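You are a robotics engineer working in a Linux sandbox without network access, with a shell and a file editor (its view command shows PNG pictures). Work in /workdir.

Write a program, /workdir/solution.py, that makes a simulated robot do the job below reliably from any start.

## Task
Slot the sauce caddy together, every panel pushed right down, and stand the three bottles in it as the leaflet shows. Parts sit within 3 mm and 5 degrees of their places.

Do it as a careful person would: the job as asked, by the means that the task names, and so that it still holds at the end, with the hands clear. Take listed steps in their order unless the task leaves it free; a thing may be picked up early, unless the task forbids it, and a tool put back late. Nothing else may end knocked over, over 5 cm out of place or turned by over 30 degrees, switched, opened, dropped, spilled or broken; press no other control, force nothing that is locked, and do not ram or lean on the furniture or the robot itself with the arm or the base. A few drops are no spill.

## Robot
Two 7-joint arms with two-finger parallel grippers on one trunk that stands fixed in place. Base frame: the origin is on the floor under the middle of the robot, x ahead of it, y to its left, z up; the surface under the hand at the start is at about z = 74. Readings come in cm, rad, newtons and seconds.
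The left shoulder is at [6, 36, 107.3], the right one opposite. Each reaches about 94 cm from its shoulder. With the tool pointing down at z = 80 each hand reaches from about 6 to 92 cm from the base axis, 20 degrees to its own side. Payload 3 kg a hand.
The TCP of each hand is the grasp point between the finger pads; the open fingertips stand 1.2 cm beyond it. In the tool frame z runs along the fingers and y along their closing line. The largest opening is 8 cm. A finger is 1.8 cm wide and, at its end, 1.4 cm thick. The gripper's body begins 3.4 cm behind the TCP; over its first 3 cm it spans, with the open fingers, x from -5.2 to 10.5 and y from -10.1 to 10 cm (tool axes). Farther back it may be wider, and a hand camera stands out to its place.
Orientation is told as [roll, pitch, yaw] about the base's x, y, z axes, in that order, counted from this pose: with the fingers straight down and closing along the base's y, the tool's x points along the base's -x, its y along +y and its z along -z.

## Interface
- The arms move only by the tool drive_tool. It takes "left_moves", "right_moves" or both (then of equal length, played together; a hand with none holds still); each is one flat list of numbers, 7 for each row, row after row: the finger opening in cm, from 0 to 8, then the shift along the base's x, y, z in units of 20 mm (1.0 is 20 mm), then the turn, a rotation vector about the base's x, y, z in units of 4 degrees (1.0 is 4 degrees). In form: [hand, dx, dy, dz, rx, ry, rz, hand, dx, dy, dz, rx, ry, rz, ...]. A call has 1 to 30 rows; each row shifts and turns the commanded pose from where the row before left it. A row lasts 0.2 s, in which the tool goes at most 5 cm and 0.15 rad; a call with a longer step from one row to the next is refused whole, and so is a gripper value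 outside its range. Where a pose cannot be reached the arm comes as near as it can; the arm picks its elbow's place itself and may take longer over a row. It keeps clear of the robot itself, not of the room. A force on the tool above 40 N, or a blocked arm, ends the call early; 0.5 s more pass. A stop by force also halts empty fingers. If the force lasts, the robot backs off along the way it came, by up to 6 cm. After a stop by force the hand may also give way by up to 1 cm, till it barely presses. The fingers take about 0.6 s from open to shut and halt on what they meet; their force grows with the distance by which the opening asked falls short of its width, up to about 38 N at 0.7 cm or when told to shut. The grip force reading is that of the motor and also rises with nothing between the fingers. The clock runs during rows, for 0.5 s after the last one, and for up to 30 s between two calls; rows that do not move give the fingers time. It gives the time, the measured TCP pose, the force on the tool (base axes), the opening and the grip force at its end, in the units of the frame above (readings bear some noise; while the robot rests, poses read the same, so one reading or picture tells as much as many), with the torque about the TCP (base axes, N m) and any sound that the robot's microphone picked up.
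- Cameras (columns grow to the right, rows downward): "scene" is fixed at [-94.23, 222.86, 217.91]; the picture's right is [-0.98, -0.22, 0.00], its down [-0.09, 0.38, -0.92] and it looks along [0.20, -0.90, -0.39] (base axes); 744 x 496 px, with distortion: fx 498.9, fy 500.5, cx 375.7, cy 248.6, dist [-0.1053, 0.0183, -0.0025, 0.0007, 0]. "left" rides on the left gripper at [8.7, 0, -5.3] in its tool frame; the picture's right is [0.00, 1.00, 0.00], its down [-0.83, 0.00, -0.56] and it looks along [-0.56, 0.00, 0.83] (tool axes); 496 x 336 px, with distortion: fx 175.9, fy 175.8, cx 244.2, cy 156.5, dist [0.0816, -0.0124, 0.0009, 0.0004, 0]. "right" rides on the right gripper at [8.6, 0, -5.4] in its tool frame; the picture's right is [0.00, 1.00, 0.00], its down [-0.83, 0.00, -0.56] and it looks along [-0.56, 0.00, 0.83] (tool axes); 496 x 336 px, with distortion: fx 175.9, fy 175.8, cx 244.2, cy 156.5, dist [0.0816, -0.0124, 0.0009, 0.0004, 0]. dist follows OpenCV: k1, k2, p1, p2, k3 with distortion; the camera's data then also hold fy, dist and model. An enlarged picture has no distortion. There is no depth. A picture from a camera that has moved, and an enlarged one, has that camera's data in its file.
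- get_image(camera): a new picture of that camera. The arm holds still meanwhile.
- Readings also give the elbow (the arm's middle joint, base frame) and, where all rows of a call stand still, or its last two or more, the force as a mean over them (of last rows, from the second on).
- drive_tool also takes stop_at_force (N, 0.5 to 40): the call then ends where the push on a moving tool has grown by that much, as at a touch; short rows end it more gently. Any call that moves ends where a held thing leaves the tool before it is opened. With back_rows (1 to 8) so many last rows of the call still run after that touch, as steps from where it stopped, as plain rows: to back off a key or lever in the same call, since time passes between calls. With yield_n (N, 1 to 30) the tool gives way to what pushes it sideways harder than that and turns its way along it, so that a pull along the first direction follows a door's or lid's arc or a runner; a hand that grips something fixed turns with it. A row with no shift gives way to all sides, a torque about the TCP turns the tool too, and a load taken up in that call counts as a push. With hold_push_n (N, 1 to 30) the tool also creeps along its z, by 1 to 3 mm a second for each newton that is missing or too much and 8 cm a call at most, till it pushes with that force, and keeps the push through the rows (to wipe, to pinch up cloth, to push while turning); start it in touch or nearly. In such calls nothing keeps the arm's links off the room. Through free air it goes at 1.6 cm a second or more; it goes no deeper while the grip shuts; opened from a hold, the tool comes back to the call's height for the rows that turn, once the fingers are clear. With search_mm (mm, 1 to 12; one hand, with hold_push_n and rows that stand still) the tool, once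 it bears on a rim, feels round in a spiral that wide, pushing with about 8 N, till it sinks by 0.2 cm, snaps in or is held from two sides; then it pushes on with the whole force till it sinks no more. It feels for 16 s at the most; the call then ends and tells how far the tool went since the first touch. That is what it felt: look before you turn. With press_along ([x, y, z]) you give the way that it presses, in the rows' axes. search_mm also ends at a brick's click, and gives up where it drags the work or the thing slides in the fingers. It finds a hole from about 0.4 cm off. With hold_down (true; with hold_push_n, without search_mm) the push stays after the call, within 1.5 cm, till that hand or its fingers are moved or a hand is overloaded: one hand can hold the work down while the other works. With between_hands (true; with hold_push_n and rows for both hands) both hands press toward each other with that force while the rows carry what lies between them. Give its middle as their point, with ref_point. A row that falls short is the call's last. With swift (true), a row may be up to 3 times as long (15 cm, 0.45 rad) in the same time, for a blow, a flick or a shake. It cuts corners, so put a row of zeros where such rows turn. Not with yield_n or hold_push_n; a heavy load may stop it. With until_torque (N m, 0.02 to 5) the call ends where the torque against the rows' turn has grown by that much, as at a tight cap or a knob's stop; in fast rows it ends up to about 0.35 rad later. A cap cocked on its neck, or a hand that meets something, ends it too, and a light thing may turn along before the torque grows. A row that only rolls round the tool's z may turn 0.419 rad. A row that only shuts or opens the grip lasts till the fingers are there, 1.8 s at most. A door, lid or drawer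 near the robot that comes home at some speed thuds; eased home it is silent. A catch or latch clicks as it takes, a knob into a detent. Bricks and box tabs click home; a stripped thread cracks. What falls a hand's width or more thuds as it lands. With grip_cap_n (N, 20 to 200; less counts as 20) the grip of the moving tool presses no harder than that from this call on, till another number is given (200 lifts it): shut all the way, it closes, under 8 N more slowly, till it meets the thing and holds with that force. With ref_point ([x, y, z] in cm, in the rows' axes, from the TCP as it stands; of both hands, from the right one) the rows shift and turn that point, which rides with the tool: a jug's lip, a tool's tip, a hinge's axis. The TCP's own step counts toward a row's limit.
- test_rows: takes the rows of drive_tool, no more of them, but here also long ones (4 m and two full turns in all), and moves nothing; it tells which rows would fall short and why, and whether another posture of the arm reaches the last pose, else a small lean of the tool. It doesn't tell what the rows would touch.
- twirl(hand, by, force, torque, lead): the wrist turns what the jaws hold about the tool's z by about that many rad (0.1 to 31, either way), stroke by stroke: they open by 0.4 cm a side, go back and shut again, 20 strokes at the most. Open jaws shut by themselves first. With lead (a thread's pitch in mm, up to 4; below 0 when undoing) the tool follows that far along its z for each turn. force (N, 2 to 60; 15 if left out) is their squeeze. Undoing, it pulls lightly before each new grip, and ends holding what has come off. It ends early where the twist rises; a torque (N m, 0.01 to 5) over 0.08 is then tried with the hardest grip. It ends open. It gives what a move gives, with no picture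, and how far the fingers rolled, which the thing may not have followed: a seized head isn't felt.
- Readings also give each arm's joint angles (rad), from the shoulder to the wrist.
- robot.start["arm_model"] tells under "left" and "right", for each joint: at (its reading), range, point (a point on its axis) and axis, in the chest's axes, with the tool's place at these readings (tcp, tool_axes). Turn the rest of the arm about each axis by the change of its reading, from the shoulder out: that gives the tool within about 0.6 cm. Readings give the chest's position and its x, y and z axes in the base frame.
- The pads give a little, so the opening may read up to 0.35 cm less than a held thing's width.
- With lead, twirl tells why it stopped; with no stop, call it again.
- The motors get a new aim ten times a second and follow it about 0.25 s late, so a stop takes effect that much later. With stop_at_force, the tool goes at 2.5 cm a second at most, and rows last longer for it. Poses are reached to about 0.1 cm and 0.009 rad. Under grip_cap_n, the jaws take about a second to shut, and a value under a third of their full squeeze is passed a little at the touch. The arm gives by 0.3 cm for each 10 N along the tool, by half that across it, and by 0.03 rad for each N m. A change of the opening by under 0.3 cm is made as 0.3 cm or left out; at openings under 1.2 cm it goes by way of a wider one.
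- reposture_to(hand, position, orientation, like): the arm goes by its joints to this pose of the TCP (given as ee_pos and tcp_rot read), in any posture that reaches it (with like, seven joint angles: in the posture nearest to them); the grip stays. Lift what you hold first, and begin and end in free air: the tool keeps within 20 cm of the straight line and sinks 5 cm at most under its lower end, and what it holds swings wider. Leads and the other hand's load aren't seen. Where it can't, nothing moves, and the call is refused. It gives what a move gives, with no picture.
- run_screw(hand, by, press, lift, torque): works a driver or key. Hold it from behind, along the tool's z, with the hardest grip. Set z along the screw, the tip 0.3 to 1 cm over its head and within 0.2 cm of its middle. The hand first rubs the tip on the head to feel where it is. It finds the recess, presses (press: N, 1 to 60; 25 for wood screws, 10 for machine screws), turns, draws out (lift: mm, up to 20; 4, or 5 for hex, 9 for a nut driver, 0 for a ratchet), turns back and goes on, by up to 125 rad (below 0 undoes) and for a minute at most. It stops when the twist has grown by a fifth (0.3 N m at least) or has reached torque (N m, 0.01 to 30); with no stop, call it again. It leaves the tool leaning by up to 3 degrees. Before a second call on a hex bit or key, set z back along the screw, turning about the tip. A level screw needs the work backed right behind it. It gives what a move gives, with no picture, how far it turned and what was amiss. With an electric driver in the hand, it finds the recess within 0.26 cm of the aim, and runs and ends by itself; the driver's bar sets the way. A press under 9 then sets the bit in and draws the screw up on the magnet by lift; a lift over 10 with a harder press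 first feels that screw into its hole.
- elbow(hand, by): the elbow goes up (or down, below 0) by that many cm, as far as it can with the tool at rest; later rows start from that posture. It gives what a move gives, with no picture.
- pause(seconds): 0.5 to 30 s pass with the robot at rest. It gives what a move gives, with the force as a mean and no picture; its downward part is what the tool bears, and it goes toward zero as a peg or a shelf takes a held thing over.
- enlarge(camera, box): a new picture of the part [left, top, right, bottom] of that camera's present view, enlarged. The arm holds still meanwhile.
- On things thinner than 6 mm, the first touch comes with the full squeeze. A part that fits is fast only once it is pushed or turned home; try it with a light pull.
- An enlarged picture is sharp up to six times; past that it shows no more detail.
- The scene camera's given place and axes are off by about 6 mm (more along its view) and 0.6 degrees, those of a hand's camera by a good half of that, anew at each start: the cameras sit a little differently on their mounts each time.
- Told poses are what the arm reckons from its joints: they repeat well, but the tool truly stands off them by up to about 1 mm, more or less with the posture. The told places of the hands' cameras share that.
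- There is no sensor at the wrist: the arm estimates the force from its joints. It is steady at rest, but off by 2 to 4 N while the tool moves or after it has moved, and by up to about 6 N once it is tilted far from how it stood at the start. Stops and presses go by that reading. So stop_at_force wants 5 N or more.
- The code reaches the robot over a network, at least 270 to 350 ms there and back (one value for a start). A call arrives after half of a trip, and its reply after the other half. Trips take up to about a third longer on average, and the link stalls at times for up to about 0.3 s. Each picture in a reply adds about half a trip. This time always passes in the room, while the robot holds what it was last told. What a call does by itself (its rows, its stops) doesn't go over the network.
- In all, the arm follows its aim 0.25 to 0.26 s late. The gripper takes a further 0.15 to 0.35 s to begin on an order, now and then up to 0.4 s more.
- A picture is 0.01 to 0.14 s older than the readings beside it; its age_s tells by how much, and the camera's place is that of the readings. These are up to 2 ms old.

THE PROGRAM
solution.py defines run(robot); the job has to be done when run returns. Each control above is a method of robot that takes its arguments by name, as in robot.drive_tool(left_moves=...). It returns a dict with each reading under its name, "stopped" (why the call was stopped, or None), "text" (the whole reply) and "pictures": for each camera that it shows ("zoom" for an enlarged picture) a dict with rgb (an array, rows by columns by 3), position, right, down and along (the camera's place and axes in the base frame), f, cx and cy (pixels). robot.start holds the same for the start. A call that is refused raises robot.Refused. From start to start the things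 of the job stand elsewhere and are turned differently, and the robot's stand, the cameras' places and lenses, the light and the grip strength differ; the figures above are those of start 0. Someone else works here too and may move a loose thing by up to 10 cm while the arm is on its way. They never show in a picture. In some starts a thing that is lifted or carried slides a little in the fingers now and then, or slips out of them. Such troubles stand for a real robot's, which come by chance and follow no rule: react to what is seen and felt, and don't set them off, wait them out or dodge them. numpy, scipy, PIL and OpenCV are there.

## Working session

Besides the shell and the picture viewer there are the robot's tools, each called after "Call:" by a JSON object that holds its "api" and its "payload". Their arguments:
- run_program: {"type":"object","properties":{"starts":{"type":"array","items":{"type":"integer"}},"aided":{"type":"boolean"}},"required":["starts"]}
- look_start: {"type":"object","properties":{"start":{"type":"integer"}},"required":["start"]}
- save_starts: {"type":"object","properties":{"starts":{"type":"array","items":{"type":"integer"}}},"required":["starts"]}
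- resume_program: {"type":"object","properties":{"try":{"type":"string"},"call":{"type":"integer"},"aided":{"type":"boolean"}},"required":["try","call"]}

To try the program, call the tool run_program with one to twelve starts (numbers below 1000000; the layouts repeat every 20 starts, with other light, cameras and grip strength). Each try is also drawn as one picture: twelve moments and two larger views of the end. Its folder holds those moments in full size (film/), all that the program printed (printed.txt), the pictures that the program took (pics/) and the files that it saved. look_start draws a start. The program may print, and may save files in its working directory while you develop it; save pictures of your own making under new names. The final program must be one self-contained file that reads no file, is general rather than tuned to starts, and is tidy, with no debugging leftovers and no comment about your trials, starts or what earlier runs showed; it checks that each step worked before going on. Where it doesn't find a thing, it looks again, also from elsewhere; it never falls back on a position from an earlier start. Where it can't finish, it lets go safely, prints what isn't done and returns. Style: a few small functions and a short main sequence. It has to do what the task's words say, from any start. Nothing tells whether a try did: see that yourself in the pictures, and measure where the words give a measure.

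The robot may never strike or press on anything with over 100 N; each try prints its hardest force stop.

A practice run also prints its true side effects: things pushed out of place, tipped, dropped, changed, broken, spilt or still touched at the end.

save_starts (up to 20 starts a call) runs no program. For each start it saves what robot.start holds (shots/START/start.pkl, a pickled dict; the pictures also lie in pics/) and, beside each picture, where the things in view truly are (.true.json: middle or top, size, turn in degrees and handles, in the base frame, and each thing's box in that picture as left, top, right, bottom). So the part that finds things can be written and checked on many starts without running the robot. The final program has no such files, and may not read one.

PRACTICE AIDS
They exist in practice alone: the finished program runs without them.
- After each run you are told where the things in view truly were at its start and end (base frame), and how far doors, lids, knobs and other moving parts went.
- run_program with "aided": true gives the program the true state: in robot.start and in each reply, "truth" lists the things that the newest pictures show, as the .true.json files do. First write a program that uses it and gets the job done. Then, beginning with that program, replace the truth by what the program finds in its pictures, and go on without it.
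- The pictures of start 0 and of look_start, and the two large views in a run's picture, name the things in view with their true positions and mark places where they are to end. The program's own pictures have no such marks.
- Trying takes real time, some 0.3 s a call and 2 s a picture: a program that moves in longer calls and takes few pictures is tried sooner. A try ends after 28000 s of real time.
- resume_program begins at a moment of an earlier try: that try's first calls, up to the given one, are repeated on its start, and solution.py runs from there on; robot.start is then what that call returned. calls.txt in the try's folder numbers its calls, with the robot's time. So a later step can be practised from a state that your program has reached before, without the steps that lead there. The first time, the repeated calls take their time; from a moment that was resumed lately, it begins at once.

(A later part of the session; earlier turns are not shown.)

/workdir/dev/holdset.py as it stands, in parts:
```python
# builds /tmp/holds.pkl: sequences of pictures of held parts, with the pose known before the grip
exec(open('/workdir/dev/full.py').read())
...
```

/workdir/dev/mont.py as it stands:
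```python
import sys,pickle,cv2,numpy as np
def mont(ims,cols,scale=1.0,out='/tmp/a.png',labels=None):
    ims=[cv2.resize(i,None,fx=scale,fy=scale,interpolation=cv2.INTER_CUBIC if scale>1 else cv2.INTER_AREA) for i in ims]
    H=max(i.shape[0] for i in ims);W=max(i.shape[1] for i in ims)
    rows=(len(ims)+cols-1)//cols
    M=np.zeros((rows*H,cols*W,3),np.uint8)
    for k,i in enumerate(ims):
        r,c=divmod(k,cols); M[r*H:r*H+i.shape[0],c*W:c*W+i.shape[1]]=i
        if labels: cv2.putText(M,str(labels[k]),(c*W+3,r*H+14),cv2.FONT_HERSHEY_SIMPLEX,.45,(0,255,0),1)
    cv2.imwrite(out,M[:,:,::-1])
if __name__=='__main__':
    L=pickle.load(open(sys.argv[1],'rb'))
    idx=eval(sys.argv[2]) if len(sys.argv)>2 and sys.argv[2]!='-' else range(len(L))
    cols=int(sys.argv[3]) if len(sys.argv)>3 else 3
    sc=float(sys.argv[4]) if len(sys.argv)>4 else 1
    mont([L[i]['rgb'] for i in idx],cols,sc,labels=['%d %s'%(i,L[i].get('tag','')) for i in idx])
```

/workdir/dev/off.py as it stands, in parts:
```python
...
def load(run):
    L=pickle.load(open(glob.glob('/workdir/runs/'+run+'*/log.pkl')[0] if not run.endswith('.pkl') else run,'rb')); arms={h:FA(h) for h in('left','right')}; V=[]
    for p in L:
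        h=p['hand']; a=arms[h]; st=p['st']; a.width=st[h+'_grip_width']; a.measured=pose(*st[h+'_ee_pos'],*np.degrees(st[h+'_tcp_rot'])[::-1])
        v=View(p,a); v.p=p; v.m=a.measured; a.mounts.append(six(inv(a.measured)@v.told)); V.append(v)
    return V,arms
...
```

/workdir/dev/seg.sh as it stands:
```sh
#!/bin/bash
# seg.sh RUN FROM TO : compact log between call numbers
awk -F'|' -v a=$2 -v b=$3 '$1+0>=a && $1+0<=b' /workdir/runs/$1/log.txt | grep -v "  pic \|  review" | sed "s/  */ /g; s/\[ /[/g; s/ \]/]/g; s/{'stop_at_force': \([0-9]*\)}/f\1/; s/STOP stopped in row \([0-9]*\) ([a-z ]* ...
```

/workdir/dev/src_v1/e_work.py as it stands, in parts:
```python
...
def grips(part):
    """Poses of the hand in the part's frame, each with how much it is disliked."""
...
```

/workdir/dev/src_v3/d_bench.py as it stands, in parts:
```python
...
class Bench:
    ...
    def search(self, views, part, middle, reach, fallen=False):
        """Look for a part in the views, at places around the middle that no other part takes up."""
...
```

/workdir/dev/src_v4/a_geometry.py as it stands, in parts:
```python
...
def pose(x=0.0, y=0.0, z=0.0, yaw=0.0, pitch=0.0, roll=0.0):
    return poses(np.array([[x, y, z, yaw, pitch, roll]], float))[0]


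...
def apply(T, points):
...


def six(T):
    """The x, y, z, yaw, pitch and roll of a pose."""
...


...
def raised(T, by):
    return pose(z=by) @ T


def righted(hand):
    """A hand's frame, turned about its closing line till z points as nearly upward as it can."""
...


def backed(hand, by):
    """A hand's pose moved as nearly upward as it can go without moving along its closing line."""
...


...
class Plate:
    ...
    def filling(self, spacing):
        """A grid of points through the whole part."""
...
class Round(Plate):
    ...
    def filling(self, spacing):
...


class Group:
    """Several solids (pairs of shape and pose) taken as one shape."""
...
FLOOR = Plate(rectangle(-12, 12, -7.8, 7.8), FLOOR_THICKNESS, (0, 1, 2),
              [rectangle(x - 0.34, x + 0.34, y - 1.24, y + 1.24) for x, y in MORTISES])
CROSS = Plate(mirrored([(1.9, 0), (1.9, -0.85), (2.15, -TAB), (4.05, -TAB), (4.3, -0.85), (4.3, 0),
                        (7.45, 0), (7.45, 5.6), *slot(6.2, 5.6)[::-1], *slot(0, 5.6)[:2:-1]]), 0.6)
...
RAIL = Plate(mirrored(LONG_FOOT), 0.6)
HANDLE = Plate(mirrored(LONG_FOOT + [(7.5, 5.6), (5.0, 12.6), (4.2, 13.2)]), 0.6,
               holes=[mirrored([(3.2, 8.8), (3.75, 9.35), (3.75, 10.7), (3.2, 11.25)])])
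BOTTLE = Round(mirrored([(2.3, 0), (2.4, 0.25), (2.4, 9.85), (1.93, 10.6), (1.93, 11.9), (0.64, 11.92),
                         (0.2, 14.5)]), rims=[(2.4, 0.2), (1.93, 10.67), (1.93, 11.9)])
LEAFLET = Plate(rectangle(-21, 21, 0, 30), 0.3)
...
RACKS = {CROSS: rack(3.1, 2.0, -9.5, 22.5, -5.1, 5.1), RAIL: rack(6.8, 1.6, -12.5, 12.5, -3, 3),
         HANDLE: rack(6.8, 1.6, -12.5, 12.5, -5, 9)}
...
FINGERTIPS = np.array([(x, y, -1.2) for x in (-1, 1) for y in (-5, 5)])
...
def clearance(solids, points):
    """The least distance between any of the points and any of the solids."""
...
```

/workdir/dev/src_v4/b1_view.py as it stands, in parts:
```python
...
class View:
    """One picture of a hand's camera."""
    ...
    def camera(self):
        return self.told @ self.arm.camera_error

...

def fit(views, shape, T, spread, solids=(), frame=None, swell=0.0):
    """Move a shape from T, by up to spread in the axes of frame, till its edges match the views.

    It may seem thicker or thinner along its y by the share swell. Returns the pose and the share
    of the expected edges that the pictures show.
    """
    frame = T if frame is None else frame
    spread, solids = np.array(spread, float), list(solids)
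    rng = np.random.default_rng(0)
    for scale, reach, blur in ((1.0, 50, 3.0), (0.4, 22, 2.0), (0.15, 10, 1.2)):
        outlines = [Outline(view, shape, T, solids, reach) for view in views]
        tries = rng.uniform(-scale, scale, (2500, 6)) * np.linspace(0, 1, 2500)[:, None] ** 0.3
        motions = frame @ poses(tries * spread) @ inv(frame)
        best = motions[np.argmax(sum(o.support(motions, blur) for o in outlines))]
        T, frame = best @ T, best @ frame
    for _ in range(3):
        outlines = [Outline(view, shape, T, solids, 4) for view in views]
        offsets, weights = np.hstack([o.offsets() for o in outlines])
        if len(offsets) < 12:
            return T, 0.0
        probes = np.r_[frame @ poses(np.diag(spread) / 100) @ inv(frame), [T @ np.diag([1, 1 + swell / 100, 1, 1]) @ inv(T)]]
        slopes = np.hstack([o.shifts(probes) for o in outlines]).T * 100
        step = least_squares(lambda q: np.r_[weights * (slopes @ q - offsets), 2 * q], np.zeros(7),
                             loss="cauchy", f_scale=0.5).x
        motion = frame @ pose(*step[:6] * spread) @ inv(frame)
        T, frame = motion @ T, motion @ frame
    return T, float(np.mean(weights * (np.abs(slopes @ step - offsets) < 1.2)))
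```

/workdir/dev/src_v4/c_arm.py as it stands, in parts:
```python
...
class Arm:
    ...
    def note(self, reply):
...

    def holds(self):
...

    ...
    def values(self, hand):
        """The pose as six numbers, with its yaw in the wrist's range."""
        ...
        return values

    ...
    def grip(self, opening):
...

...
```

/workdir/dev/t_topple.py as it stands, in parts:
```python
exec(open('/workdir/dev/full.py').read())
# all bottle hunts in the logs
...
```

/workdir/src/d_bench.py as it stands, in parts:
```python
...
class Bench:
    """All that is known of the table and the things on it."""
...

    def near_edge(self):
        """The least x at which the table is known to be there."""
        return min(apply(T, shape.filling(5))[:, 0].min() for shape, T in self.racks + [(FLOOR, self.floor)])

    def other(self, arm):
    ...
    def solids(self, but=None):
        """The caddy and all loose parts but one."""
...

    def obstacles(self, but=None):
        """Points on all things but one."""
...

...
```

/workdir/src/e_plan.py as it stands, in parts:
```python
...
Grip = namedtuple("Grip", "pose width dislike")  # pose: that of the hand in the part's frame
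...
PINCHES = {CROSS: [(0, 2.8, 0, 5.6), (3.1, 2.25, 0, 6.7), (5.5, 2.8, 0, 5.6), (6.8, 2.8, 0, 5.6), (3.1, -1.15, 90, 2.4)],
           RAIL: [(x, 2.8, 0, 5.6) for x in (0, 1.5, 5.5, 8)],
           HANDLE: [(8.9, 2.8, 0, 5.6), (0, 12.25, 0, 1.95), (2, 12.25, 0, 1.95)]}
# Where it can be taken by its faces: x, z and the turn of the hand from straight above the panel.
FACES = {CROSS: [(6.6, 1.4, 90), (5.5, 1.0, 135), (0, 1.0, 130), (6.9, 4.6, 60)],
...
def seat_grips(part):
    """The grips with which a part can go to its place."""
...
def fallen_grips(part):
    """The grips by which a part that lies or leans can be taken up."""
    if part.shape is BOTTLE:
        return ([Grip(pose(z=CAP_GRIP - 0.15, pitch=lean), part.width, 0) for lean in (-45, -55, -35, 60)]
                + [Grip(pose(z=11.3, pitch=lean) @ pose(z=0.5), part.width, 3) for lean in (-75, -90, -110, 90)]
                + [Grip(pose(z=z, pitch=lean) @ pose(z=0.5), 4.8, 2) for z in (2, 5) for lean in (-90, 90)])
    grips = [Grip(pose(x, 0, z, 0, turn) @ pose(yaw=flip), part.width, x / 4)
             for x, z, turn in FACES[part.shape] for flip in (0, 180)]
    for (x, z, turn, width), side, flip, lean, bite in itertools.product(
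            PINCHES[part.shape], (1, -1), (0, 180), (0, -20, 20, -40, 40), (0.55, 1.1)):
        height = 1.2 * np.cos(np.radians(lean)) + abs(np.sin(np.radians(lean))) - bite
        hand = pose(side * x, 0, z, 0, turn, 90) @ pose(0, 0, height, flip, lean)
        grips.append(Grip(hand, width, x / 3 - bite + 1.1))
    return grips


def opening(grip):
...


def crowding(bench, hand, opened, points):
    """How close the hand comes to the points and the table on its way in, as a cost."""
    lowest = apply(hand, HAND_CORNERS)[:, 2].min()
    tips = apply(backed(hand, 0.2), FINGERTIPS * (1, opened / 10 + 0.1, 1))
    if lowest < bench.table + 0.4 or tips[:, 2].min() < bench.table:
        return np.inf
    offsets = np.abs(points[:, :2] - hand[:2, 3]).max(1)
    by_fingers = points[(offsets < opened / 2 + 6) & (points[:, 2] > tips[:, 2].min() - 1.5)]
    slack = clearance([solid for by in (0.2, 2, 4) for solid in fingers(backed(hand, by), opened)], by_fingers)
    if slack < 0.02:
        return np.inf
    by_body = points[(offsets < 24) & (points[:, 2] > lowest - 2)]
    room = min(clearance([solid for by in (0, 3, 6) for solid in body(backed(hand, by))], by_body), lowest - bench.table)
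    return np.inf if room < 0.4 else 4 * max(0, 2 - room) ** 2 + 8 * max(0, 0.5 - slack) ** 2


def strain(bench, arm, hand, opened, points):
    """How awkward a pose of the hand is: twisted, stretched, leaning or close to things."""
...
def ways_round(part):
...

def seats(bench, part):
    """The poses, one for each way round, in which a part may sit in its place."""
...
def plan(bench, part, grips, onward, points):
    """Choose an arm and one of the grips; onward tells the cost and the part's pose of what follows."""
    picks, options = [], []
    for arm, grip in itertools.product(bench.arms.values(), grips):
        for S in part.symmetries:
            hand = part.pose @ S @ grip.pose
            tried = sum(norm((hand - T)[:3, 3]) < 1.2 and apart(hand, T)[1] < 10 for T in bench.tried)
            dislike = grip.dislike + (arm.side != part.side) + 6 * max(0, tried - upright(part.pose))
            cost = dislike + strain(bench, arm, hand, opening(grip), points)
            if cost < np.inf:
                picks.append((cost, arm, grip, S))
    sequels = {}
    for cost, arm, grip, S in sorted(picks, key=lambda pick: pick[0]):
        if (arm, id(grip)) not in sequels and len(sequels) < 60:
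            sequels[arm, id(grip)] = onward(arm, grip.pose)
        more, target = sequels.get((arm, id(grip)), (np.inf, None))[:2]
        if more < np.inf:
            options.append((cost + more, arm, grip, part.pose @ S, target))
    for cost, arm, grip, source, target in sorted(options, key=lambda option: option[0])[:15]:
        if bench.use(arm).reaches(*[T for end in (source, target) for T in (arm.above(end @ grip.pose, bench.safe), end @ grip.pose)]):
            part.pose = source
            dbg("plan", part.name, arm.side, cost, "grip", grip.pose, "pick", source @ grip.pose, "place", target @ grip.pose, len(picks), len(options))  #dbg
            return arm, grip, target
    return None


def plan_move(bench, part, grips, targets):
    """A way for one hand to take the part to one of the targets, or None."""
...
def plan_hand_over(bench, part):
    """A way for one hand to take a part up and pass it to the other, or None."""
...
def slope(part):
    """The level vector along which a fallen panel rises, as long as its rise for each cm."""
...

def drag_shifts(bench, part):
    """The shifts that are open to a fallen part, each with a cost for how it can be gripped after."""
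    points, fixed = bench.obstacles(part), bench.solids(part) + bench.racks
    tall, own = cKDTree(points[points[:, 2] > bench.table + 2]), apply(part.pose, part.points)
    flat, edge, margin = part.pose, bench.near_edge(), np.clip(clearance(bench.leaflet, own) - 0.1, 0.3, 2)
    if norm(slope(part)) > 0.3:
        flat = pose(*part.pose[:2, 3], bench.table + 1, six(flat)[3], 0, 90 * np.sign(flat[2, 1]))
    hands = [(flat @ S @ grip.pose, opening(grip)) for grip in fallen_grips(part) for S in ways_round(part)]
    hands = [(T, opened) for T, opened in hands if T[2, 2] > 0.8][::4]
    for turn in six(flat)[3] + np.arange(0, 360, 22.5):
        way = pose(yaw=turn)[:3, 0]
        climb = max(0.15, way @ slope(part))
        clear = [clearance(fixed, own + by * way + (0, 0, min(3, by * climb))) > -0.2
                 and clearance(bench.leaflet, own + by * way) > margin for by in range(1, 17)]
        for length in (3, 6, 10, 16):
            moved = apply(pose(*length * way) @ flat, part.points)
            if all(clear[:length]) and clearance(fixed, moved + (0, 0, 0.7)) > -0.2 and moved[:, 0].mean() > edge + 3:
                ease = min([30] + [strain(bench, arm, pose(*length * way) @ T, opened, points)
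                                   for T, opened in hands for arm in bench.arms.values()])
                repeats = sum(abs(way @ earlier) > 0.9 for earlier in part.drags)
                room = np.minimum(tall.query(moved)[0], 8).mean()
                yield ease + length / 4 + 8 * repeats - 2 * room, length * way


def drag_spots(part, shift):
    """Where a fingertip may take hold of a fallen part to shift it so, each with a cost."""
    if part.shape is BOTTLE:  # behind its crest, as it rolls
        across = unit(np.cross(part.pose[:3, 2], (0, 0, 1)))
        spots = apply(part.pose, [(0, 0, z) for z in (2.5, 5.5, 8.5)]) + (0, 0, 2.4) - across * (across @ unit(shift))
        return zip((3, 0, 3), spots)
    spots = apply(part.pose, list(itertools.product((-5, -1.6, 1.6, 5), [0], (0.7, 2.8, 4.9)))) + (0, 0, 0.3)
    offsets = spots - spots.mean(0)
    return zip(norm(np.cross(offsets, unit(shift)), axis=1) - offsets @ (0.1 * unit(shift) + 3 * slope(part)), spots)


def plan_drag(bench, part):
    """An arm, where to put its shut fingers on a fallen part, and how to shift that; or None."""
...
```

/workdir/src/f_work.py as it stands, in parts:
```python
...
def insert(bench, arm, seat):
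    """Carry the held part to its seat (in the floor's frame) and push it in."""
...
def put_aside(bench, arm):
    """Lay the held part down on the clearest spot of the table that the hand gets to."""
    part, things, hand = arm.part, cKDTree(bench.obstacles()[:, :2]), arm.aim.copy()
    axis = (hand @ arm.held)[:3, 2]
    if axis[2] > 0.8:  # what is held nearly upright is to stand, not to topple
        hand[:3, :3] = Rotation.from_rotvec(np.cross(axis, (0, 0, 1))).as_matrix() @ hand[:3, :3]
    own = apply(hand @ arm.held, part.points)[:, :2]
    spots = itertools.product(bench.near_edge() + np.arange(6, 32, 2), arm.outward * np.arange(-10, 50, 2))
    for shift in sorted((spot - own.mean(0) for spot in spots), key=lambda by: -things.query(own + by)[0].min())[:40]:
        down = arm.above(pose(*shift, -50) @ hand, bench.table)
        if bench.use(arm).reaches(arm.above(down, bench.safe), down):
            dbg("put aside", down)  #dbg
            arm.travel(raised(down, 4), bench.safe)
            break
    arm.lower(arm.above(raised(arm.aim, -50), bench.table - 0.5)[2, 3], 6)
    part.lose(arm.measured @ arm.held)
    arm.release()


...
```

```bash
cd /workdir; cat > dev/t_hold.py <<'E'
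exec(open('/workdir/dev/full.py').read())
import inspect,os
src=open('/workdir/src/b1_view.py').read(); src=src[src.index('def fit('):]
src=src.replace('return T, 0.0','return T, None').replace("return T, float(np.mean(weights * (np.abs(slopes @ step - offsets) < 1.2)))","return T, (outlines[0].pixels, outlines[0].normals, weights * (np.abs(slopes @ step - offsets) < 1.2), outlines[0].points)").replace('def fit(','def fit2(')
exec(src)
S=pickle.load(open('/tmp/holds.pkl','rb')); b=Bench(FakeRobot); CZ={CROSS:2.25,RAIL:2.8,HANDLE:6.6,BOTTLE:7.25}
k,n=int(sys.argv[1]),int(sys.argv[2]); out=[]; rng=np.random.default_rng(k)
for si,s in enumerate(S):
    if si%n!=k: continue
    part=[p for p in b.parts if p.name==s['name']][0]
    if part.shape is not CROSS and rng.random()<.5: continue
    for j in sorted({0,int(rng.integers(len(s['pics'])))}):
        p=s['pics'][j]; st=p['state']
        if not st: continue
        a=b.arms[p['hand']]; q=st['arms'][p['hand']]; a.camera_error=q['camera_error']; a.wood=q['wood']; a.mounts=[six(q['mount'])]; a.note(p['st']); view=View(p,a)
        held=q['held']
        if held is None: continue
        L=[t for t in p['truth'] if t['name']==part.name]
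        if not L: continue
        frame=righted(view.hand); res=[]
        for slide,swing,play in [(0,0,0),(0,0,.8),(1.2,0,.3),(2.2,0,.3),(-1.2,0,.3),(-2.2,0,.3)]+[(sl,sw,.8) for sl in (0,1.2) for sw in (-12,12,-26,26,-45,45)]:
            T = frame @ pose(z=-slide, pitch=swing) @ inv(frame) @ view.hand @ held
            T, f = fit2([view], part.shape, T, (play, 0.1, 0.8, 0.5, 10 * play, 0.05), frame=frame, swell=0.05)
            c=apply(T,[(0,0,CZ[part.shape])])[0]; t=min(L,key=lambda t:norm(c-t['centre']))
            res.append(dict(h=(slide,swing,play),T=inv(view.hand)@T,f=f,err=norm(c-t['centre']),tilt=np.degrees(np.arccos(np.clip(T[2,2],-1,1))),ttilt=t['tilt'],cam=view.camera[:3,3]))
        out.append(dict(run=s['run'],tag=p['tag'],name=part.name,held=held,res=res,j=j))
pickle.dump(out,open('/tmp/hyp%d.pkl'%k,'wb')); print(len(out))
E
(OMP_NUM_THREADS=1 timeout 3000 python3 dev/t_hold.py 0 2 > /tmp/th0.txt 2>&1 &) ; (OMP_NUM_THREADS=1 timeout 3000 python3 dev/t_hold.py 1 2 > /tmp/th1.txt 2>&1 &); sleep 5; dev/seg.sh 028_start56 305 345 220;  dev/seg.sh 028_start58 478 490 200
```

```text
305|616 r 1 [51.28 -4.02 84.] [81.3 -0.23 -0.06] F [1.2, -0.1, -1.7] w 0.0 32.5 
305|616 proud [0.12 0.14]
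305|616 ===== side rail
306|616 plan side rail right 6.98 grip [-8.3 0. 4.7 0. -15. 0.] pick [42.54 -49.9 79.47 90.19 -15. 0.] place [36.34 -20.4 79.96 81.27 -15. 0.] 4 3
307|621 r 18 [42.53 -49.92 92.87] [90.13 -15.13 -0.23] F [3.7, 3.2, 0.6] w 2.6 0.0 
308|621 pick view [42.6 -41.54 74.77 90.45 -0. 0.] 0.91 true [-0.1 -0.06 0.13] t0
309|624 r 4 [42.61 -49.88 83.7] [90.47 -15.18 -0.11] F [0.9, -1.4, 1.0] w 2.6 0.1 
310|624 pick view [42.58 -41.54 74.77 90.48 -0. 0.] 0.88 true [-0.08 -0.06 0.13] t0
311|627 r 4 f8 [42.61 -49.84 80.47] [90.47 -15.07 -0.11] F [2.9, -0.1, 1.3] w 2.6 0.0 
312|628 r 5 f6 [42.62 -49.83 79.51] [90.47 -15.07 -0.11] F [3.2, -0.2, 2.1] w 2.6 0.1 
313|630 r 4 [42.62 -49.83 79.5] [90.47 -15.07 -0.11] F [3.1, -0.4, 2.2] w 0.59 42.1 
314|632 r 2 [42.64 -49.87 82.5] [90.36 -15.07 -0.11] F [1.5, -0.4, -4.8] w 0.59 41.9 
315|632 held [6.78 -0.03 -6.7 0.26 15.07 0.16] 0.92 true [-0.01 -0. 0.13] t0 0
315|632 seat 4.65
316|632 carry [83. 87. 94. 94. 88. 88. 89.]
317|635 r 14 [41.39 -43.9 88.53] [88.58 -15.01 0.11] F [3.0, 1.8, 0.5] w 0.0 32.3 LEFT5 
317|635 TROUBLE the right hand was stopped on its way
317|635 ===== side rail
318|636 l 1 [43.86 49.99 107.92] [0.4 -0.29 -0.11] F [-0.3, 0.0, -0.8] w 0.0 32.8 
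319|638 r 4 [41.35 -43.91 88.53] [88.69 -15.13 0.17] F [1.9, 1.4, -0.6] w 0.0 32.5 
320|640 r 4 [41.35 -43.91 88.53] [88.69 -15.13 0.17] F [1.8, 1.2, -0.6] w 1.21 0.1 
321|641 r 3 [41.37 -44.99 92.42] [88.69 -15.13 0.17] F [1.8, 0.9, -2.1] w 1.21 0.0 
322|642 r 1 [41.36 -44.98 92.87] [88.69 -15.13 0.11] F [2.9, 0.0, 0.3] w 1.21 0.0 
323|646 r 15 [43.97 -50.04 107.97] [0.11 0. 0.11] F [0.7, -0.4, -1.3] w 1.21 0.0 
325|649 r 11 [36.77 -22.44 95.98] [-15.13 -10.08 0.11] F [1.3, 1.2, -0.2] w 1.21 0.2 
328|652 r 4 [39.09 -27.51 96.01] [0. -9.91 -0.23] F [-0.2, 0.8, -0.1] w 1.21 0.0 
331|654 r 4 [40. -33.3 96.04] [15.18 -9.91 0.11] F [2.1, 0.0, 0.6] w 1.21 0.0 
334|658 r 9 [45.48 -47.68 98.07] [45.09 14.9 0.23] F [1.1, -0.3, -0.3] w 1.21 0.1 
337|662 r 9 [45.43 -35.6 100.09] [-0.17 20. -0.17] F [2.6, -1.9, -2.3] w 1.21 0.1 
338|662 r 1 [45.62 -35.63 99.92] [-0.11 20. -0.11] F [2.3, -1.3, -1.8] w 1.21 0.0 
341|666 r 7 [45.65 -23.68 97.88] [-29.91 15.01 0.17] F [1.1, 0.6, -0.1] w 1.21 0.0 
342|666 floor [43.61 -13.07 74.61 -98.74 -0. 0.] 0.76
342|666 search side rail [44.07 -40.07 74.99 93.19 -0.02 70.43] 0.82 False [0.82 0.73 0.62 0.53 0.42] [-0. 0.03 0.07] t72
342|666 TROUBLE no grip on the side rail leaves the hand room
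342|666 ===== side rail
343|697 l 1 [43.86 49.97 107.92] [0.52 -0.29 -0.11] F [0.8, 0.6, -1.3] w 0.0 31.7 
344|698 r 1 [45.64 -23.68 97.88] [-29.79 15.01 0.17] F [1.5, 0.5, 0.1] w 1.21 0.1 
344|698 TROUBLE no grip on the side rail leaves the hand room
344|698 ===== side rail
345|700 l 1 [43.86 49.98 107.92] [0.52 -0.29 -0.11] F [0.9, 0.6, -1.3] w 0.0 32.9 
478|1175 find_caddy [63.23 -18.79 74.52 -93.41 -0. 0.] 0.38
478|1175 TROUBLE the caddy's floor is not to be seen
479|1197 l 4 [44.2 50.01 108.01] [0.11 -0.11 -0.11] F [1.0, -0.3, -0.6] w 3.69 37.0 
480|1198 r 1 [59. -3.91 107.92] [-0.23 10.08 -0.11] F [-2.4, 1.8, 1.6] w 0.0 28.6 
481|1203 r 16 [44.04 -49.98 107.99] [-0.11 0.23 0.23] F [-2.3, 0.6, 0.0] w 0.0 28.1 
482|1203 put aside [75.97 47.92 85.94 0.02 -14.95 -0.16]
483|1207 l 15 [76.22 47.91 90.06] [0.17 -14.9 -0.17] F [0.3, 0.7, -0.6] w 3.69 36.8 
484|1208 l 1 [75.96 47.88 89.91] [-0.29 -14.67 -0.17] F [0.4, 0.1, -1.5] w 3.69 37.1 
485|1212 l 16 f6 [76. 47.93 85.96] [-0.17 -14.67 -0.17] F [1.7, 0.6, -0.9] w 3.69 36.5 TOUCH16
486|1214 l 4 [76.01 47.94 85.97] [-0.17 -14.67 -0.17] F [1.3, -0.1, 0.9] w 4.89 0.1 
487|1216 l 3 [74.93 47.9 89.75] [-0.17 -14.67 -0.17] F [0.5, -0.3, 1.4] w 4.89 0.1 
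488|1219 l 12 [43.9 50.03 107.96] [0. -0.17 -0.29] F [1.1, 0.2, 1.2] w 4.89 0.1 [('heard', 'thud')]
488|1219 real 1746 s cpu 478 s
```

```bash
cd /workdir; grep "  pic " runs/028_start56/log.txt | awk -F'|' '$1>=322 && $1<=345' | tr '\n' ' '; python3 - <<'E'
import pickle,sys
sys.path.insert(0,'/workdir/dev')
from mont import mont
L=pickle.load(open('/workdir/runs/028_start56/log.pkl','rb'))
mont([L[i]['rgb'] for i in (-6,-4,-3,-1)],2,1.6); print(len(L))
E
```

```text
326|649   pic 75 right 329|652   pic 76 right 332|654   pic 77 right 335|658   pic 78 right 339|662   pic 79 right 342|666   pic 80 right 81
```

View /tmp/a.png

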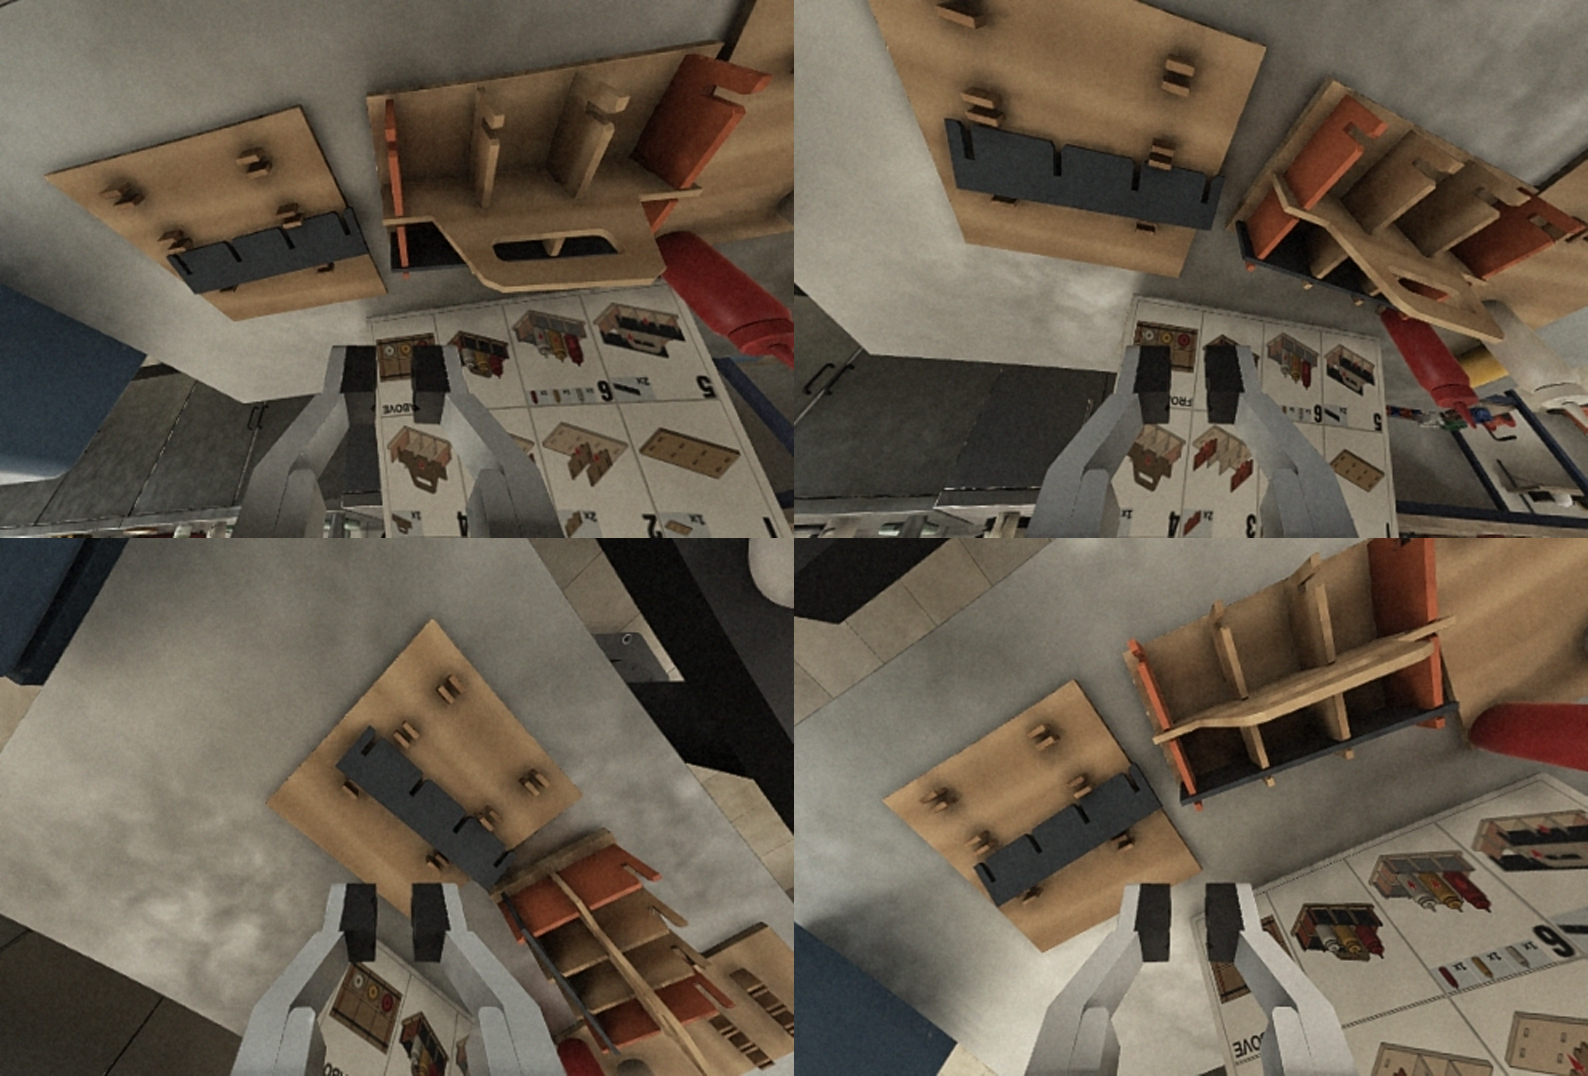

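```bash
cd /workdir; cat > dev/mkfallen.py <<'E'
import re,glob,pickle,sys,numpy as np
out=[]
for d in sorted(sum([glob.glob('/workdir/runs/'+p+'*/log.txt') for p in sys.argv[1:]],[])):
    L=None; pic=None; lines=open(d).read().split('\n')
    for n,l in enumerate(lines):
        m=re.search(r'  pic (\d+)',l)
        if m: pic=int(m[1])
        m=re.search(r'search (\w+ \w+) \[([^\]]*)\] (\S+) False',l)
        if m:
            q=np.array(m[2].split(),float)
            if abs(q[4])+abs(q[5])<.5: continue
            L=L or pickle.load(open(d[:-3]+'pkl','rb')); st=L[pic].get('state')
            if st: out.append(dict(run=d.split('/')[-2],pic=pic,name=m[1],q=q,state=st,call=l.split('|')[0]))
pickle.dump(out,open('/workdir/dev/fallen.pkl','wb')); print(len(out), sum('racks' in o['state'] for o in out))
E
python3 dev/mkfallen.py 018 021 022 023 024 025 026 027 028; cat /tmp/th0.txt /tmp/th1.txt; python3 - <<'E'
import pickle,numpy as np
np.set_printoptions(precision=1,suppress=True,linewidth=200)
F=pickle.load(open('/workdir/dev/fallen.pkl','rb'))
print([ (o['run'][:3],'racks' in o['state']) for o in F][::6], F[0]['state']['parts'][4].keys())
E
```

```text
116 77
Traceback (most recent call last):
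  File "/workdir/dev/t_hold.py", line 16, in <module>
    held=q['held']
         ~^^^^^^^^
KeyError: 'held'
Traceback (most recent call last):
  File "/workdir/dev/t_hold.py", line 16, in <module>
    held=q['held']
         ~^^^^^^^^
KeyError: 'held'
[('022', False), ('022', False), ('022', False), ('022', False), ('022', False), ('022', False), ('022', False), ('023', True), ('023', True), ('023', True), ('023', True), ('023', True), ('023', True), ('023', True), ('023', True), ('023', True), ('023', True), ('025', True), ('027', True), ('028', True)] dict_keys(['name', 'pose', 'placed', 'seat'])
```

```bash
cd /workdir; sed -i "s/held=q\['held'\]/held=q.get('held',s['est'][j][0])/" dev/t_hold.py; (OMP_NUM_THREADS=1 timeout 5000 python3 dev/t_hold.py 0 2 > /tmp/th0.txt 2>&1 &) ; (OMP_NUM_THREADS=1 timeout 5000 python3 dev/t_hold.py 1 2 > /tmp/th1.txt 2>&1 &); 
cat > dev/t_grip.py <<'E'
exec(open('/workdir/dev/full.py').read())
import io,contextlib
def bench_of(st):
    b=Bench(FakeRobot); b.floor=st['floor']; b.table=st['table']; b.leaflet=[(LEAFLET,T) for T in st['leaflet']]
    for p,q in zip(b.parts,st['parts']): p.pose=q['pose']; p.placed=q['placed']; p.stood=q.get('stood')
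    b.racks=[(list(RACKS.values())[i],T) for i,T in st['racks']]
    return b
LAST=[None]
def dbg(*a):
    if a[0]=='plan': LAST[0]=a
def try_plan(b,part,T):
    part.pose=T; LAST[0]=None
    way=plan_move(b,part,seat_grips(part),seats(b,part)); kind='move'
    if not way: part.pose=T; way=plan_hand_over(b,part); kind='over'
    if way: return '%s %.0f'%(kind,LAST[0][3])
    return '-'
if __name__=='__main__':
  F=[o for o in pickle.load(open('/workdir/dev/fallen.pkl','rb')) if 'racks' in o['state'] and 'bottle' not in o['name']]
  seen=[]
  for o in F:
    if any(r==o['run'] and norm(q[:3]-o['q'][:3])<1 for r,q in seen): continue
    seen.append((o['run'],o['q']))
    if len(sys.argv)>1 and not any(a in o['run']+':'+o['call'] for a in sys.argv[1:]): continue
    b=bench_of(o['state']); part=[p for p in b.parts if p.name==o['name'] and p.pose is None and not p.placed][0]; T=pose(*o['q']); t=time.process_time()
    r=[try_plan(b,part,raised(T,dz)) for dz in (0,-.15)]; t=time.process_time()-t; part.pose=T
    d=''
    if '-' in r: w=plan_drag(b,part); d='drag %s'%(w and w[2].round())
    print(o['run'],o['call'],o['name'][:4],'z%.1f'%(apply(T,[part.shape.middle])[0,2]-b.table),'slope z%.0f x%.0f'%tuple(np.degrees(np.arcsin(np.abs(T[2,[2,0]])))),r,'%.0fs'%(t/2),d,flush=True)
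E
timeout 570 python3 dev/t_grip.py 028_start56 023_start42 2>&1 | tail; cat /tmp/th0.txt
```

```text
023_start42 183 end  z2.9 slope z32 x1 ['-', '-'] 1s drag [ -6. -15.  -3.]
023_start42 207 end  z2.8 slope z33 x0 ['-', '-'] 1s drag None
023_start42 231 end  z2.8 slope z32 x0 ['-', '-'] 1s drag None
023_start42 279 end  z2.9 slope z32 x0 ['-', '-'] 1s drag None
028_start56 342 side z2.0 slope z20 x0 ['-', '-'] 0s drag None
```

```bash
cd /workdir; (OMP_NUM_THREADS=1 timeout 900 python3 dev/t_grip.py > /tmp/grip_old.txt 2>&1); cat /tmp/grip_old.txt; cat /tmp/th0.txt
```

```text
023_start40 125 divi z1.4 slope z7 x6 ['over 18', 'over 18'] 6s 
023_start40 298 hand z7.3 slope z0 x0 ['over 16', 'over 16'] 2s 
023_start40 378 side z0.7 slope z0 x3 ['-', '-'] 1s drag [-15.  -6.   0.]
023_start40 404 side z0.8 slope z6 x2 ['-', '-'] 0s drag [-10.   2.   0.]
023_start40 432 side z0.2 slope z1 x0 ['-', '-'] 0s drag None
023_start40 457 side z0.1 slope z0 x0 ['-', '-'] 0s drag None
023_start40 482 side z0.2 slope z0 x0 ['-', '-'] 0s drag None
023_start40 508 side z0.2 slope z0 x0 ['-', '-'] 0s drag None
023_start40 532 side z0.1 slope z0 x0 ['-', '-'] 0s drag None
023_start40 711 side z0.1 slope z0 x0 ['-', '-'] 0s drag None
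023_start40 783 side z0.1 slope z0 x0 ['-', '-'] 0s drag None
023_start40 1012 side z0.1 slope z0 x0 ['-', '-'] 0s drag [-3.  1.  0.]
023_start41 101 divi z1.5 slope z0 x9 ['over 12', 'over 12'] 14s 
023_start41 271 hand z1.5 slope z11 x0 ['over 17', 'over 17'] 1s 
023_start41 352 side z9.7 slope z89 x0 ['move 4', 'move 4'] 0s 
023_start42 183 end  z2.9 slope z32 x1 ['-', '-'] 1s drag [ -6. -15.  -3.]
023_start42 207 end  z2.8 slope z33 x0 ['-', '-'] 1s drag None
023_start42 231 end  z2.8 slope z32 x0 ['-', '-'] 1s drag None
023_start42 279 end  z2.9 slope z32 x0 ['-', '-'] 1s drag None
023_start43 152 divi z1.8 slope z2 x0 ['over 13', '-'] 2s drag [-8.  6.  0.]
023_start43 237 end  z1.7 slope z0 x0 ['over 12', 'over 12'] 13s 
023_start43 347 hand z10.6 slope z82 x8 ['move 1', 'move 1'] 0s 
023_start43 433 side z2.8 slope z14 x4 ['over 16', 'over 16'] 2s 
023_start44 99 divi z1.7 slope z1 x0 ['over 16', 'over 17'] 3s 
023_start44 264 hand z11.3 slope z68 x22 ['move 2', 'move 2'] 0s 
023_start44 351 side z6.8 slope z83 x7 ['move 4', 'move 4'] 0s 
023_start45 181 end  z4.7 slope z90 x0 ['move 0', 'move 0'] 1s 
023_start45 269 side z6.8 slope z83 x7 ['move 7', 'move 7'] 0s 
023_start45 336 side z9.8 slope z75 x0 ['move 7', 'move 7'] 0s 
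023_start47 342 side z6.9 slope z86 x0 ['move 4', 'move 4'] 0s 
023_start49 154 end  z4.1 slope z35 x0 ['over 37', 'over 44'] 3s 
023_start49 322 hand z10.7 slope z73 x17 ['move 1', 'move 1'] 0s 
023_start49 404 side z7.4 slope z71 x19 ['move 4', 'move 4'] 0s 
024_start42 18 end  z2.9 slope z32 x1 ['-', '-'] 1s drag [ -6. -15.  -3.]
024_start42 111 end  z2.6 slope z23 x7 ['over 12', 'over 12'] 15s 
025_start40 18 side z0.7 slope z1 x3 ['-', '-'] 1s drag [-15.  -6.   0.]
025_start40 52 side z0.9 slope z5 x3 ['over 16', 'over 22'] 1s 
026_start49 18 end  z4.1 slope z35 x0 ['over 37', 'over 44'] 3s 
027_start50 207 hand z7.6 slope z90 x0 ['move 1', 'move 1'] 0s 
027_start53 230 end  z1.7 slope z4 x9 ['over 13', 'over 13'] 6s 
027_start54 122 divi z4.3 slope z89 x0 ['move 0', 'move 0'] 1s 
028_start56 342 side z2.0 slope z20 x0 ['-', '-'] 0s drag None
028_start58 303 side z3.8 slope z90 x0 ['move 4', 'move 4'] 0s 
028_start61 109 divi z1.1 slope z4 x5 ['over 13', 'over 17'] 11s 
```

```bash
cd /workdir; python3 - <<'E'
def sub(f,a,b):
    s=open(f).read(); assert s.count(a)==1,(f,a,s.count(a)); open(f,'w').write(s.replace(a,b))
E_='src/e_plan.py'
sub(E_,'''    for (x, z, turn, width), side, flip, lean, bite in itertools.product(
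            PINCHES[part.shape], (1, -1), (0, 180), (0, -20, 20, -40, 40), (0.55, 1.1)):
        height = 1.2 * np.cos(np.radians(lean)) + abs(np.sin(np.radians(lean))) - bite
        hand = pose(side * x, 0, z, 0, turn, 90) @ pose(0, 0, height, flip, lean)
        grips.append(Grip(hand, width, x / 3 - bite + 1.1))
    return grips
''','''    for (x, z, turn, width), side, flip, lean, (bite, skew) in itertools.product(
            PINCHES[part.shape], (1, -1), (0, 180), (0, -20, 20, -40, 40), BITES):
        (cos_lean, cos_skew), (sin_lean, sin_skew) = (np.abs(f(np.radians([lean, skew]))) for f in (np.cos, np.sin))
        height = 1.2 * cos_lean + sin_lean - bite - width / 2 * sin_skew
        hand = pose(side * x, 0, z, 0, turn, 90 + skew) @ pose(0, 0, height, flip, lean)
        grips.append(Grip(hand, width * cos_skew + part.width * sin_skew, x / 3 + 1.1 - bite + abs(skew) / 10))
    return grips
''')
sub(E_,'''# Where it can be taken by its faces''','''# How far the fingertips pass the lower of the two edges, and how far the closing line is askew of the panel.
BITES = [(1.1, 0), (0.55, 0), (0.55, -10), (0.55, 10), (0.5, -20), (0.5, 20)]
# Where it can be taken by its faces''')
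sub(E_,"tips = apply(backed(hand, 0.2), FINGERTIPS","tips = apply(backed(hand, 0.45), FINGERTIPS")
sub(E_,"for by in (0.2, 2, 4) for solid in fingers","for by in (0.45, 2, 4) for solid in fingers")
E
(OMP_NUM_THREADS=1 timeout 570 python3 dev/t_grip.py 028_start56 023_start42 023_start49:154 023_start43:152 023_start40:404 023_start40:432 025_start40 2>&1); cat /tmp/th0.txt
```

```text
023_start40 404 side z0.8 slope z6 x2 ['-', '-'] 1s drag [-10.   2.   0.]
023_start40 432 side z0.2 slope z1 x0 ['-', '-'] 0s drag None
023_start42 183 end  z2.9 slope z32 x1 ['over 26', 'over 27'] 2s 
023_start42 207 end  z2.8 slope z33 x0 ['over 18', 'over 18'] 3s 
023_start42 231 end  z2.8 slope z32 x0 ['over 20', 'over 21'] 7s 
023_start42 279 end  z2.9 slope z32 x0 ['over 20', 'over 20'] 9s 
023_start43 152 divi z1.8 slope z2 x0 ['over 12', 'over 12'] 6s 
023_start49 154 end  z4.1 slope z35 x0 ['over 37', 'over 44'] 4s 
025_start40 18 side z0.7 slope z1 x3 ['-', '-'] 1s drag [-15.  -6.   0.]
025_start40 52 side z0.9 slope z5 x3 ['over 16', 'over 16'] 2s 
028_start56 342 side z2.0 slope z20 x0 ['over 17', 'over 20'] 1s 
```

```bash
cd /workdir; python3 - <<'E'
def sub(f,a,b):
    s=open(f).read(); assert s.count(a)==1,(f,a,s.count(a)); open(f,'w').write(s.replace(a,b))
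E_='src/e_plan.py'
sub(E_,"and len(sequels) < 60:","and sum(sequel[0] < np.inf for sequel in sequels.values()) < 60:")
sub(E_,"if T[2, 2] > 0.8][::4]","if T[2, 2] > 0.8 and abs(T[2, 1]) < 0.15][::4]")
E
cat > /tmp/d.py <<'E'
import sys; sys.argv=sys.argv[:1]
src=open('/workdir/dev/t_grip.py').read().split("if __name__")[0]; exec(src)
F=pickle.load(open('/workdir/dev/fallen.pkl','rb'))
for key in ['028_start56:342','023_start42:207','023_start40:432']:
    o=[o for o in F if o['run']+':'+o['call']==key][0]
    b=bench_of(o['state']); part=[p for p in b.parts if p.name==o['name'] and p.pose is None and not p.placed][0]; part.pose=pose(*o['q'])
    own=apply(part.pose,part.points); print(key,o['q'],'now',clearance(b.solids(part)+b.racks,own),'leaflet',clearance(b.leaflet,own),'edge',b.near_edge())
    S=sorted(drag_shifts(b,part),key=lambda o:o[0]); print([(round(c),s.round()[:2].tolist()) for c,s in S[:10]])
E
python3 /tmp/d.py; cat /tmp/th0.txt
```

```text
028_start56:342 [ 44.07 -40.07  74.99  93.19  -0.02  70.43] now -0.06285690420806134 leaflet 5.326962074714573 edge 27.153618785639217
[]
023_start42:207 [48.54 30.02 75.53  1.38 -0.21 57.35] now -0.20000000298023224 leaflet 17.944632601157497 edge 36.80148011857842
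[]
023_start40:432 [ 75.29 -14.31  74.14   6.72  -0.04  91.42] now 1.0 leaflet -0.13310267129712514 edge 41.077497660392936
[]
293
```

```bash
cd /workdir; python3 - <<'E'
def sub(f,a,b):
    s=open(f).read(); assert s.count(a)==1,(f,a,s.count(a)); open(f,'w').write(s.replace(a,b))
E_='src/e_plan.py'; F='src/f_work.py'; D='src/d_bench.py'
sub(D,'''    def near_edge(self):
        """The least x at which the table is known to be there."""
        return min(apply(T, shape.filling(5))[:, 0].min() for shape, T in self.racks + [(FLOOR, self.floor)])
''','''    def extent(self):
        """The least and the greatest x and y between which a part is taken to be safe on the table."""
        points = Group(self.racks + [(FLOOR, self.floor)]).filling(5)[:, :2]
        return points.min(0) + (4, -10), points.max(0) + (6, 10)
''')
s=open(E_).read()
a=s.index('def drag_shifts'); b=s.index('def drag_spots')
s=s[:a]+'''def free_run(bench, part, way):
    """How many cm, up to 16, a fallen part can slide that way without jamming or going astray."""
    fixed, own, extent = bench.solids(part) + bench.racks, apply(part.pose, part.points), bench.extent()
    climb = max(0.15, way @ slope(part))

    def margins(by):
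        points = own + by * way
        middle = points[:, :2].mean(0)
        return np.array([clearance(fixed, points + (0, 0, min(3, by * climb))), clearance(bench.leaflet, points),
                         -norm(middle - np.clip(middle, *extent))])

    least = np.clip(margins(0) - 0.05, (-0.5, 0.3, -np.inf), (-0.2, 2, 0))
    return next((by for by in range(16) if np.any(margins(by + 1) < least)), 16)


def drag_shifts(bench, part):
    """The shifts that are open to a fallen part, each with a cost for how it can be gripped after."""
    points, flat = bench.obstacles(part), part.pose
    tall = cKDTree(points[points[:, 2] > bench.table + 2])
    if norm(slope(part)) > 0.3:
        flat = pose(*part.pose[:2, 3], bench.table + 1, six(flat)[3], 0, 90 * np.sign(flat[2, 1]))
    hands = [(flat @ S @ grip.pose, opening(grip)) for grip in fallen_grips(part) for S in ways_round(part)]
    hands = [(T, opened) for T, opened in hands if T[2, 2] > 0.8 and abs(T[2, 1]) < 0.15][::4]
    for turn in six(flat)[3] + np.arange(0, 360, 22.5):
        way = pose(yaw=turn)[:3, 0]
        free, repeats = free_run(bench, part, way), sum(abs(way @ earlier) > 0.9 for earlier in part.drags)
        for length in (length for length in (3, 6, 10, 16) if length <= free):
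            shift = pose(*length * way)
            ease = min([30] + [strain(bench, arm, shift @ T, opened, points)
                               for T, opened in hands for arm in bench.arms.values()])
            room = np.minimum(tall.query(apply(shift @ flat, part.points))[0], 8)
            yield ease + length / 4 + 8 * repeats - 2 * room.mean() + 15 * (room.min() < 0.5), length * way


'''+s[b:]
open(E_,'w').write(s)
sub(F,'''    spots = itertools.product(bench.near_edge() + np.arange(6, 32, 2), arm.outward * np.arange(-10, 50, 2))
''','''    spots = [spot for spot in itertools.product(*map(np.arange, *bench.extent(), (2, 2))) if spot[1] * arm.outward > -10]
''')
E
sed -i "s/,'edge',b.near_edge())/,b.extent())/" /tmp/d.py; sed -i "s/for key in \[/for key in ['023_start40:378','023_start40:404','023_start42:183',/" /tmp/d.py; echo "    w=plan_drag(b,part); print('   drag',w and (w[0].side,six(w[1]),w[2]))" >> /tmp/d.py; time python3 /tmp/d.py; cat /tmp/th1.txt
```

```text
023_start40:378 [ 62.35 -11.04  74.64  20.17   2.74  89.56] now -0.041342591351778424 leaflet 5.809413750965041 (array([ 45.08, -60.94]), array([82.82, 48.95]))
[(-8, [-15.0, -6.0]), (-8, [-9.0, -3.0]), (20, [2.0, -2.0]), (20, [3.0, -1.0]), (20, [3.0, -0.0]), (21, [-2.0, -2.0]), (21, [-3.0, -1.0]), (21, [3.0, 1.0]), (21, [-6.0, -2.0])]
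   drag ('right', array([ 58.63, -15.39,  76.4 ,  90.  ,  -0.  ,   0.  ]), array([-15.02,  -5.52,   0.  ]))
023_start40:404 [ 67.22 -14.2   74.4   11.27   2.23  84.27] now -0.02028563291999319 leaflet 0.7102866787069169 (array([ 45.08, -60.94]), array([82.82, 48.95]))
[(-7, [-10.0, 2.0]), (-6, [-16.0, 3.0]), (-2, [-6.0, 1.0]), (19, [-3.0, 1.0]), (19, [-2.0, 2.0]), (19, [-2.0, 2.0]), (20, [-1.0, 3.0]), (21, [-5.0, 3.0]), (23, [-3.0, 5.0]), (34, [-3.0, -1.0])]
   drag ('right', array([ 69.76, -18.67,  76.33,  90.  ,  -0.  ,   0.  ]), array([-9.81,  1.95,  0.  ]))
023_start42:183 [49.92 31.05 75.58  2.17  0.65 57.99] now -0.1766526103383136 leaflet 16.55822481655641 (array([ 40.8 , -50.48]), array([77.41, 56.69]))
[(-8, [-6.0, -15.0]), (-6, [-7.0, -7.0]), (21, [-3.0, -9.0]), (23, [0.0, -6.0]), (23, [0.0, -10.0]), (23, [3.0, -5.0]), (23, [-2.0, -6.0]), (24, [1.0, -3.0]), (24, [0.0, -3.0]), (24, [2.0, -2.0])]
   drag ('left', array([ 48.51,  26.84,  79.7 , -30.  ,  -0.  ,   0.  ]), array([ -5.56, -15.  ,  -3.3 ]))
028_start56:342 [ 44.07 -40.07  74.99  93.19  -0.02  70.43] now -0.06285690420806134 leaflet 5.326962074714573 (array([ 31.15, -64.09]), array([65.88, 35.99]))
[(-7, [1.0, -16.0]), (-6, [1.0, -10.0]), (24, [0.0, -6.0]), (24, [0.0, -3.0]), (24, [1.0, -3.0]), (25, [3.0, -5.0]), (25, [1.0, 3.0]), (25, [2.0, 2.0]), (25, [2.0, -2.0]), (25, [3.0, 1.0])]
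   drag ('right', array([ 48.96, -44.81,  78.13,   0.  ,  -0.  ,   0.  ]), array([  0.89, -15.98,  -1.7 ]))
023_start42:207 [48.54 30.02 75.53  1.38 -0.21 57.35] now -0.20000000298023224 leaflet 17.944632601157497 (array([ 40.8 , -50.48]), array([77.41, 56.69]))
[(-5, [0.0, -10.0]), (-4, [-6.0, -0.0]), (22, [0.0, -6.0]), (24, [0.0, -3.0]), (24, [2.0, -2.0]), (25, [3.0, 0.0]), (25, [-2.0, -2.0]), (25, [6.0, 0.0]), (26, [-3.0, -1.0]), (26, [-3.0, -0.0])]
   drag ('right', array([ 47.03,  25.86,  79.67, 180.  ,  -0.  ,   0.  ]), array([  0.24, -10.  ,  -3.27]))
023_start40:432 [ 75.29 -14.31  74.14   6.72  -0.04  91.42] now 1.0 leaflet -0.13310267129712514 (array([ 45.08, -60.94]), array([82.82, 48.95]))
[]
   drag None
284
real	1m31.870s
user	1m31.920s
sys	0m0.056s
```

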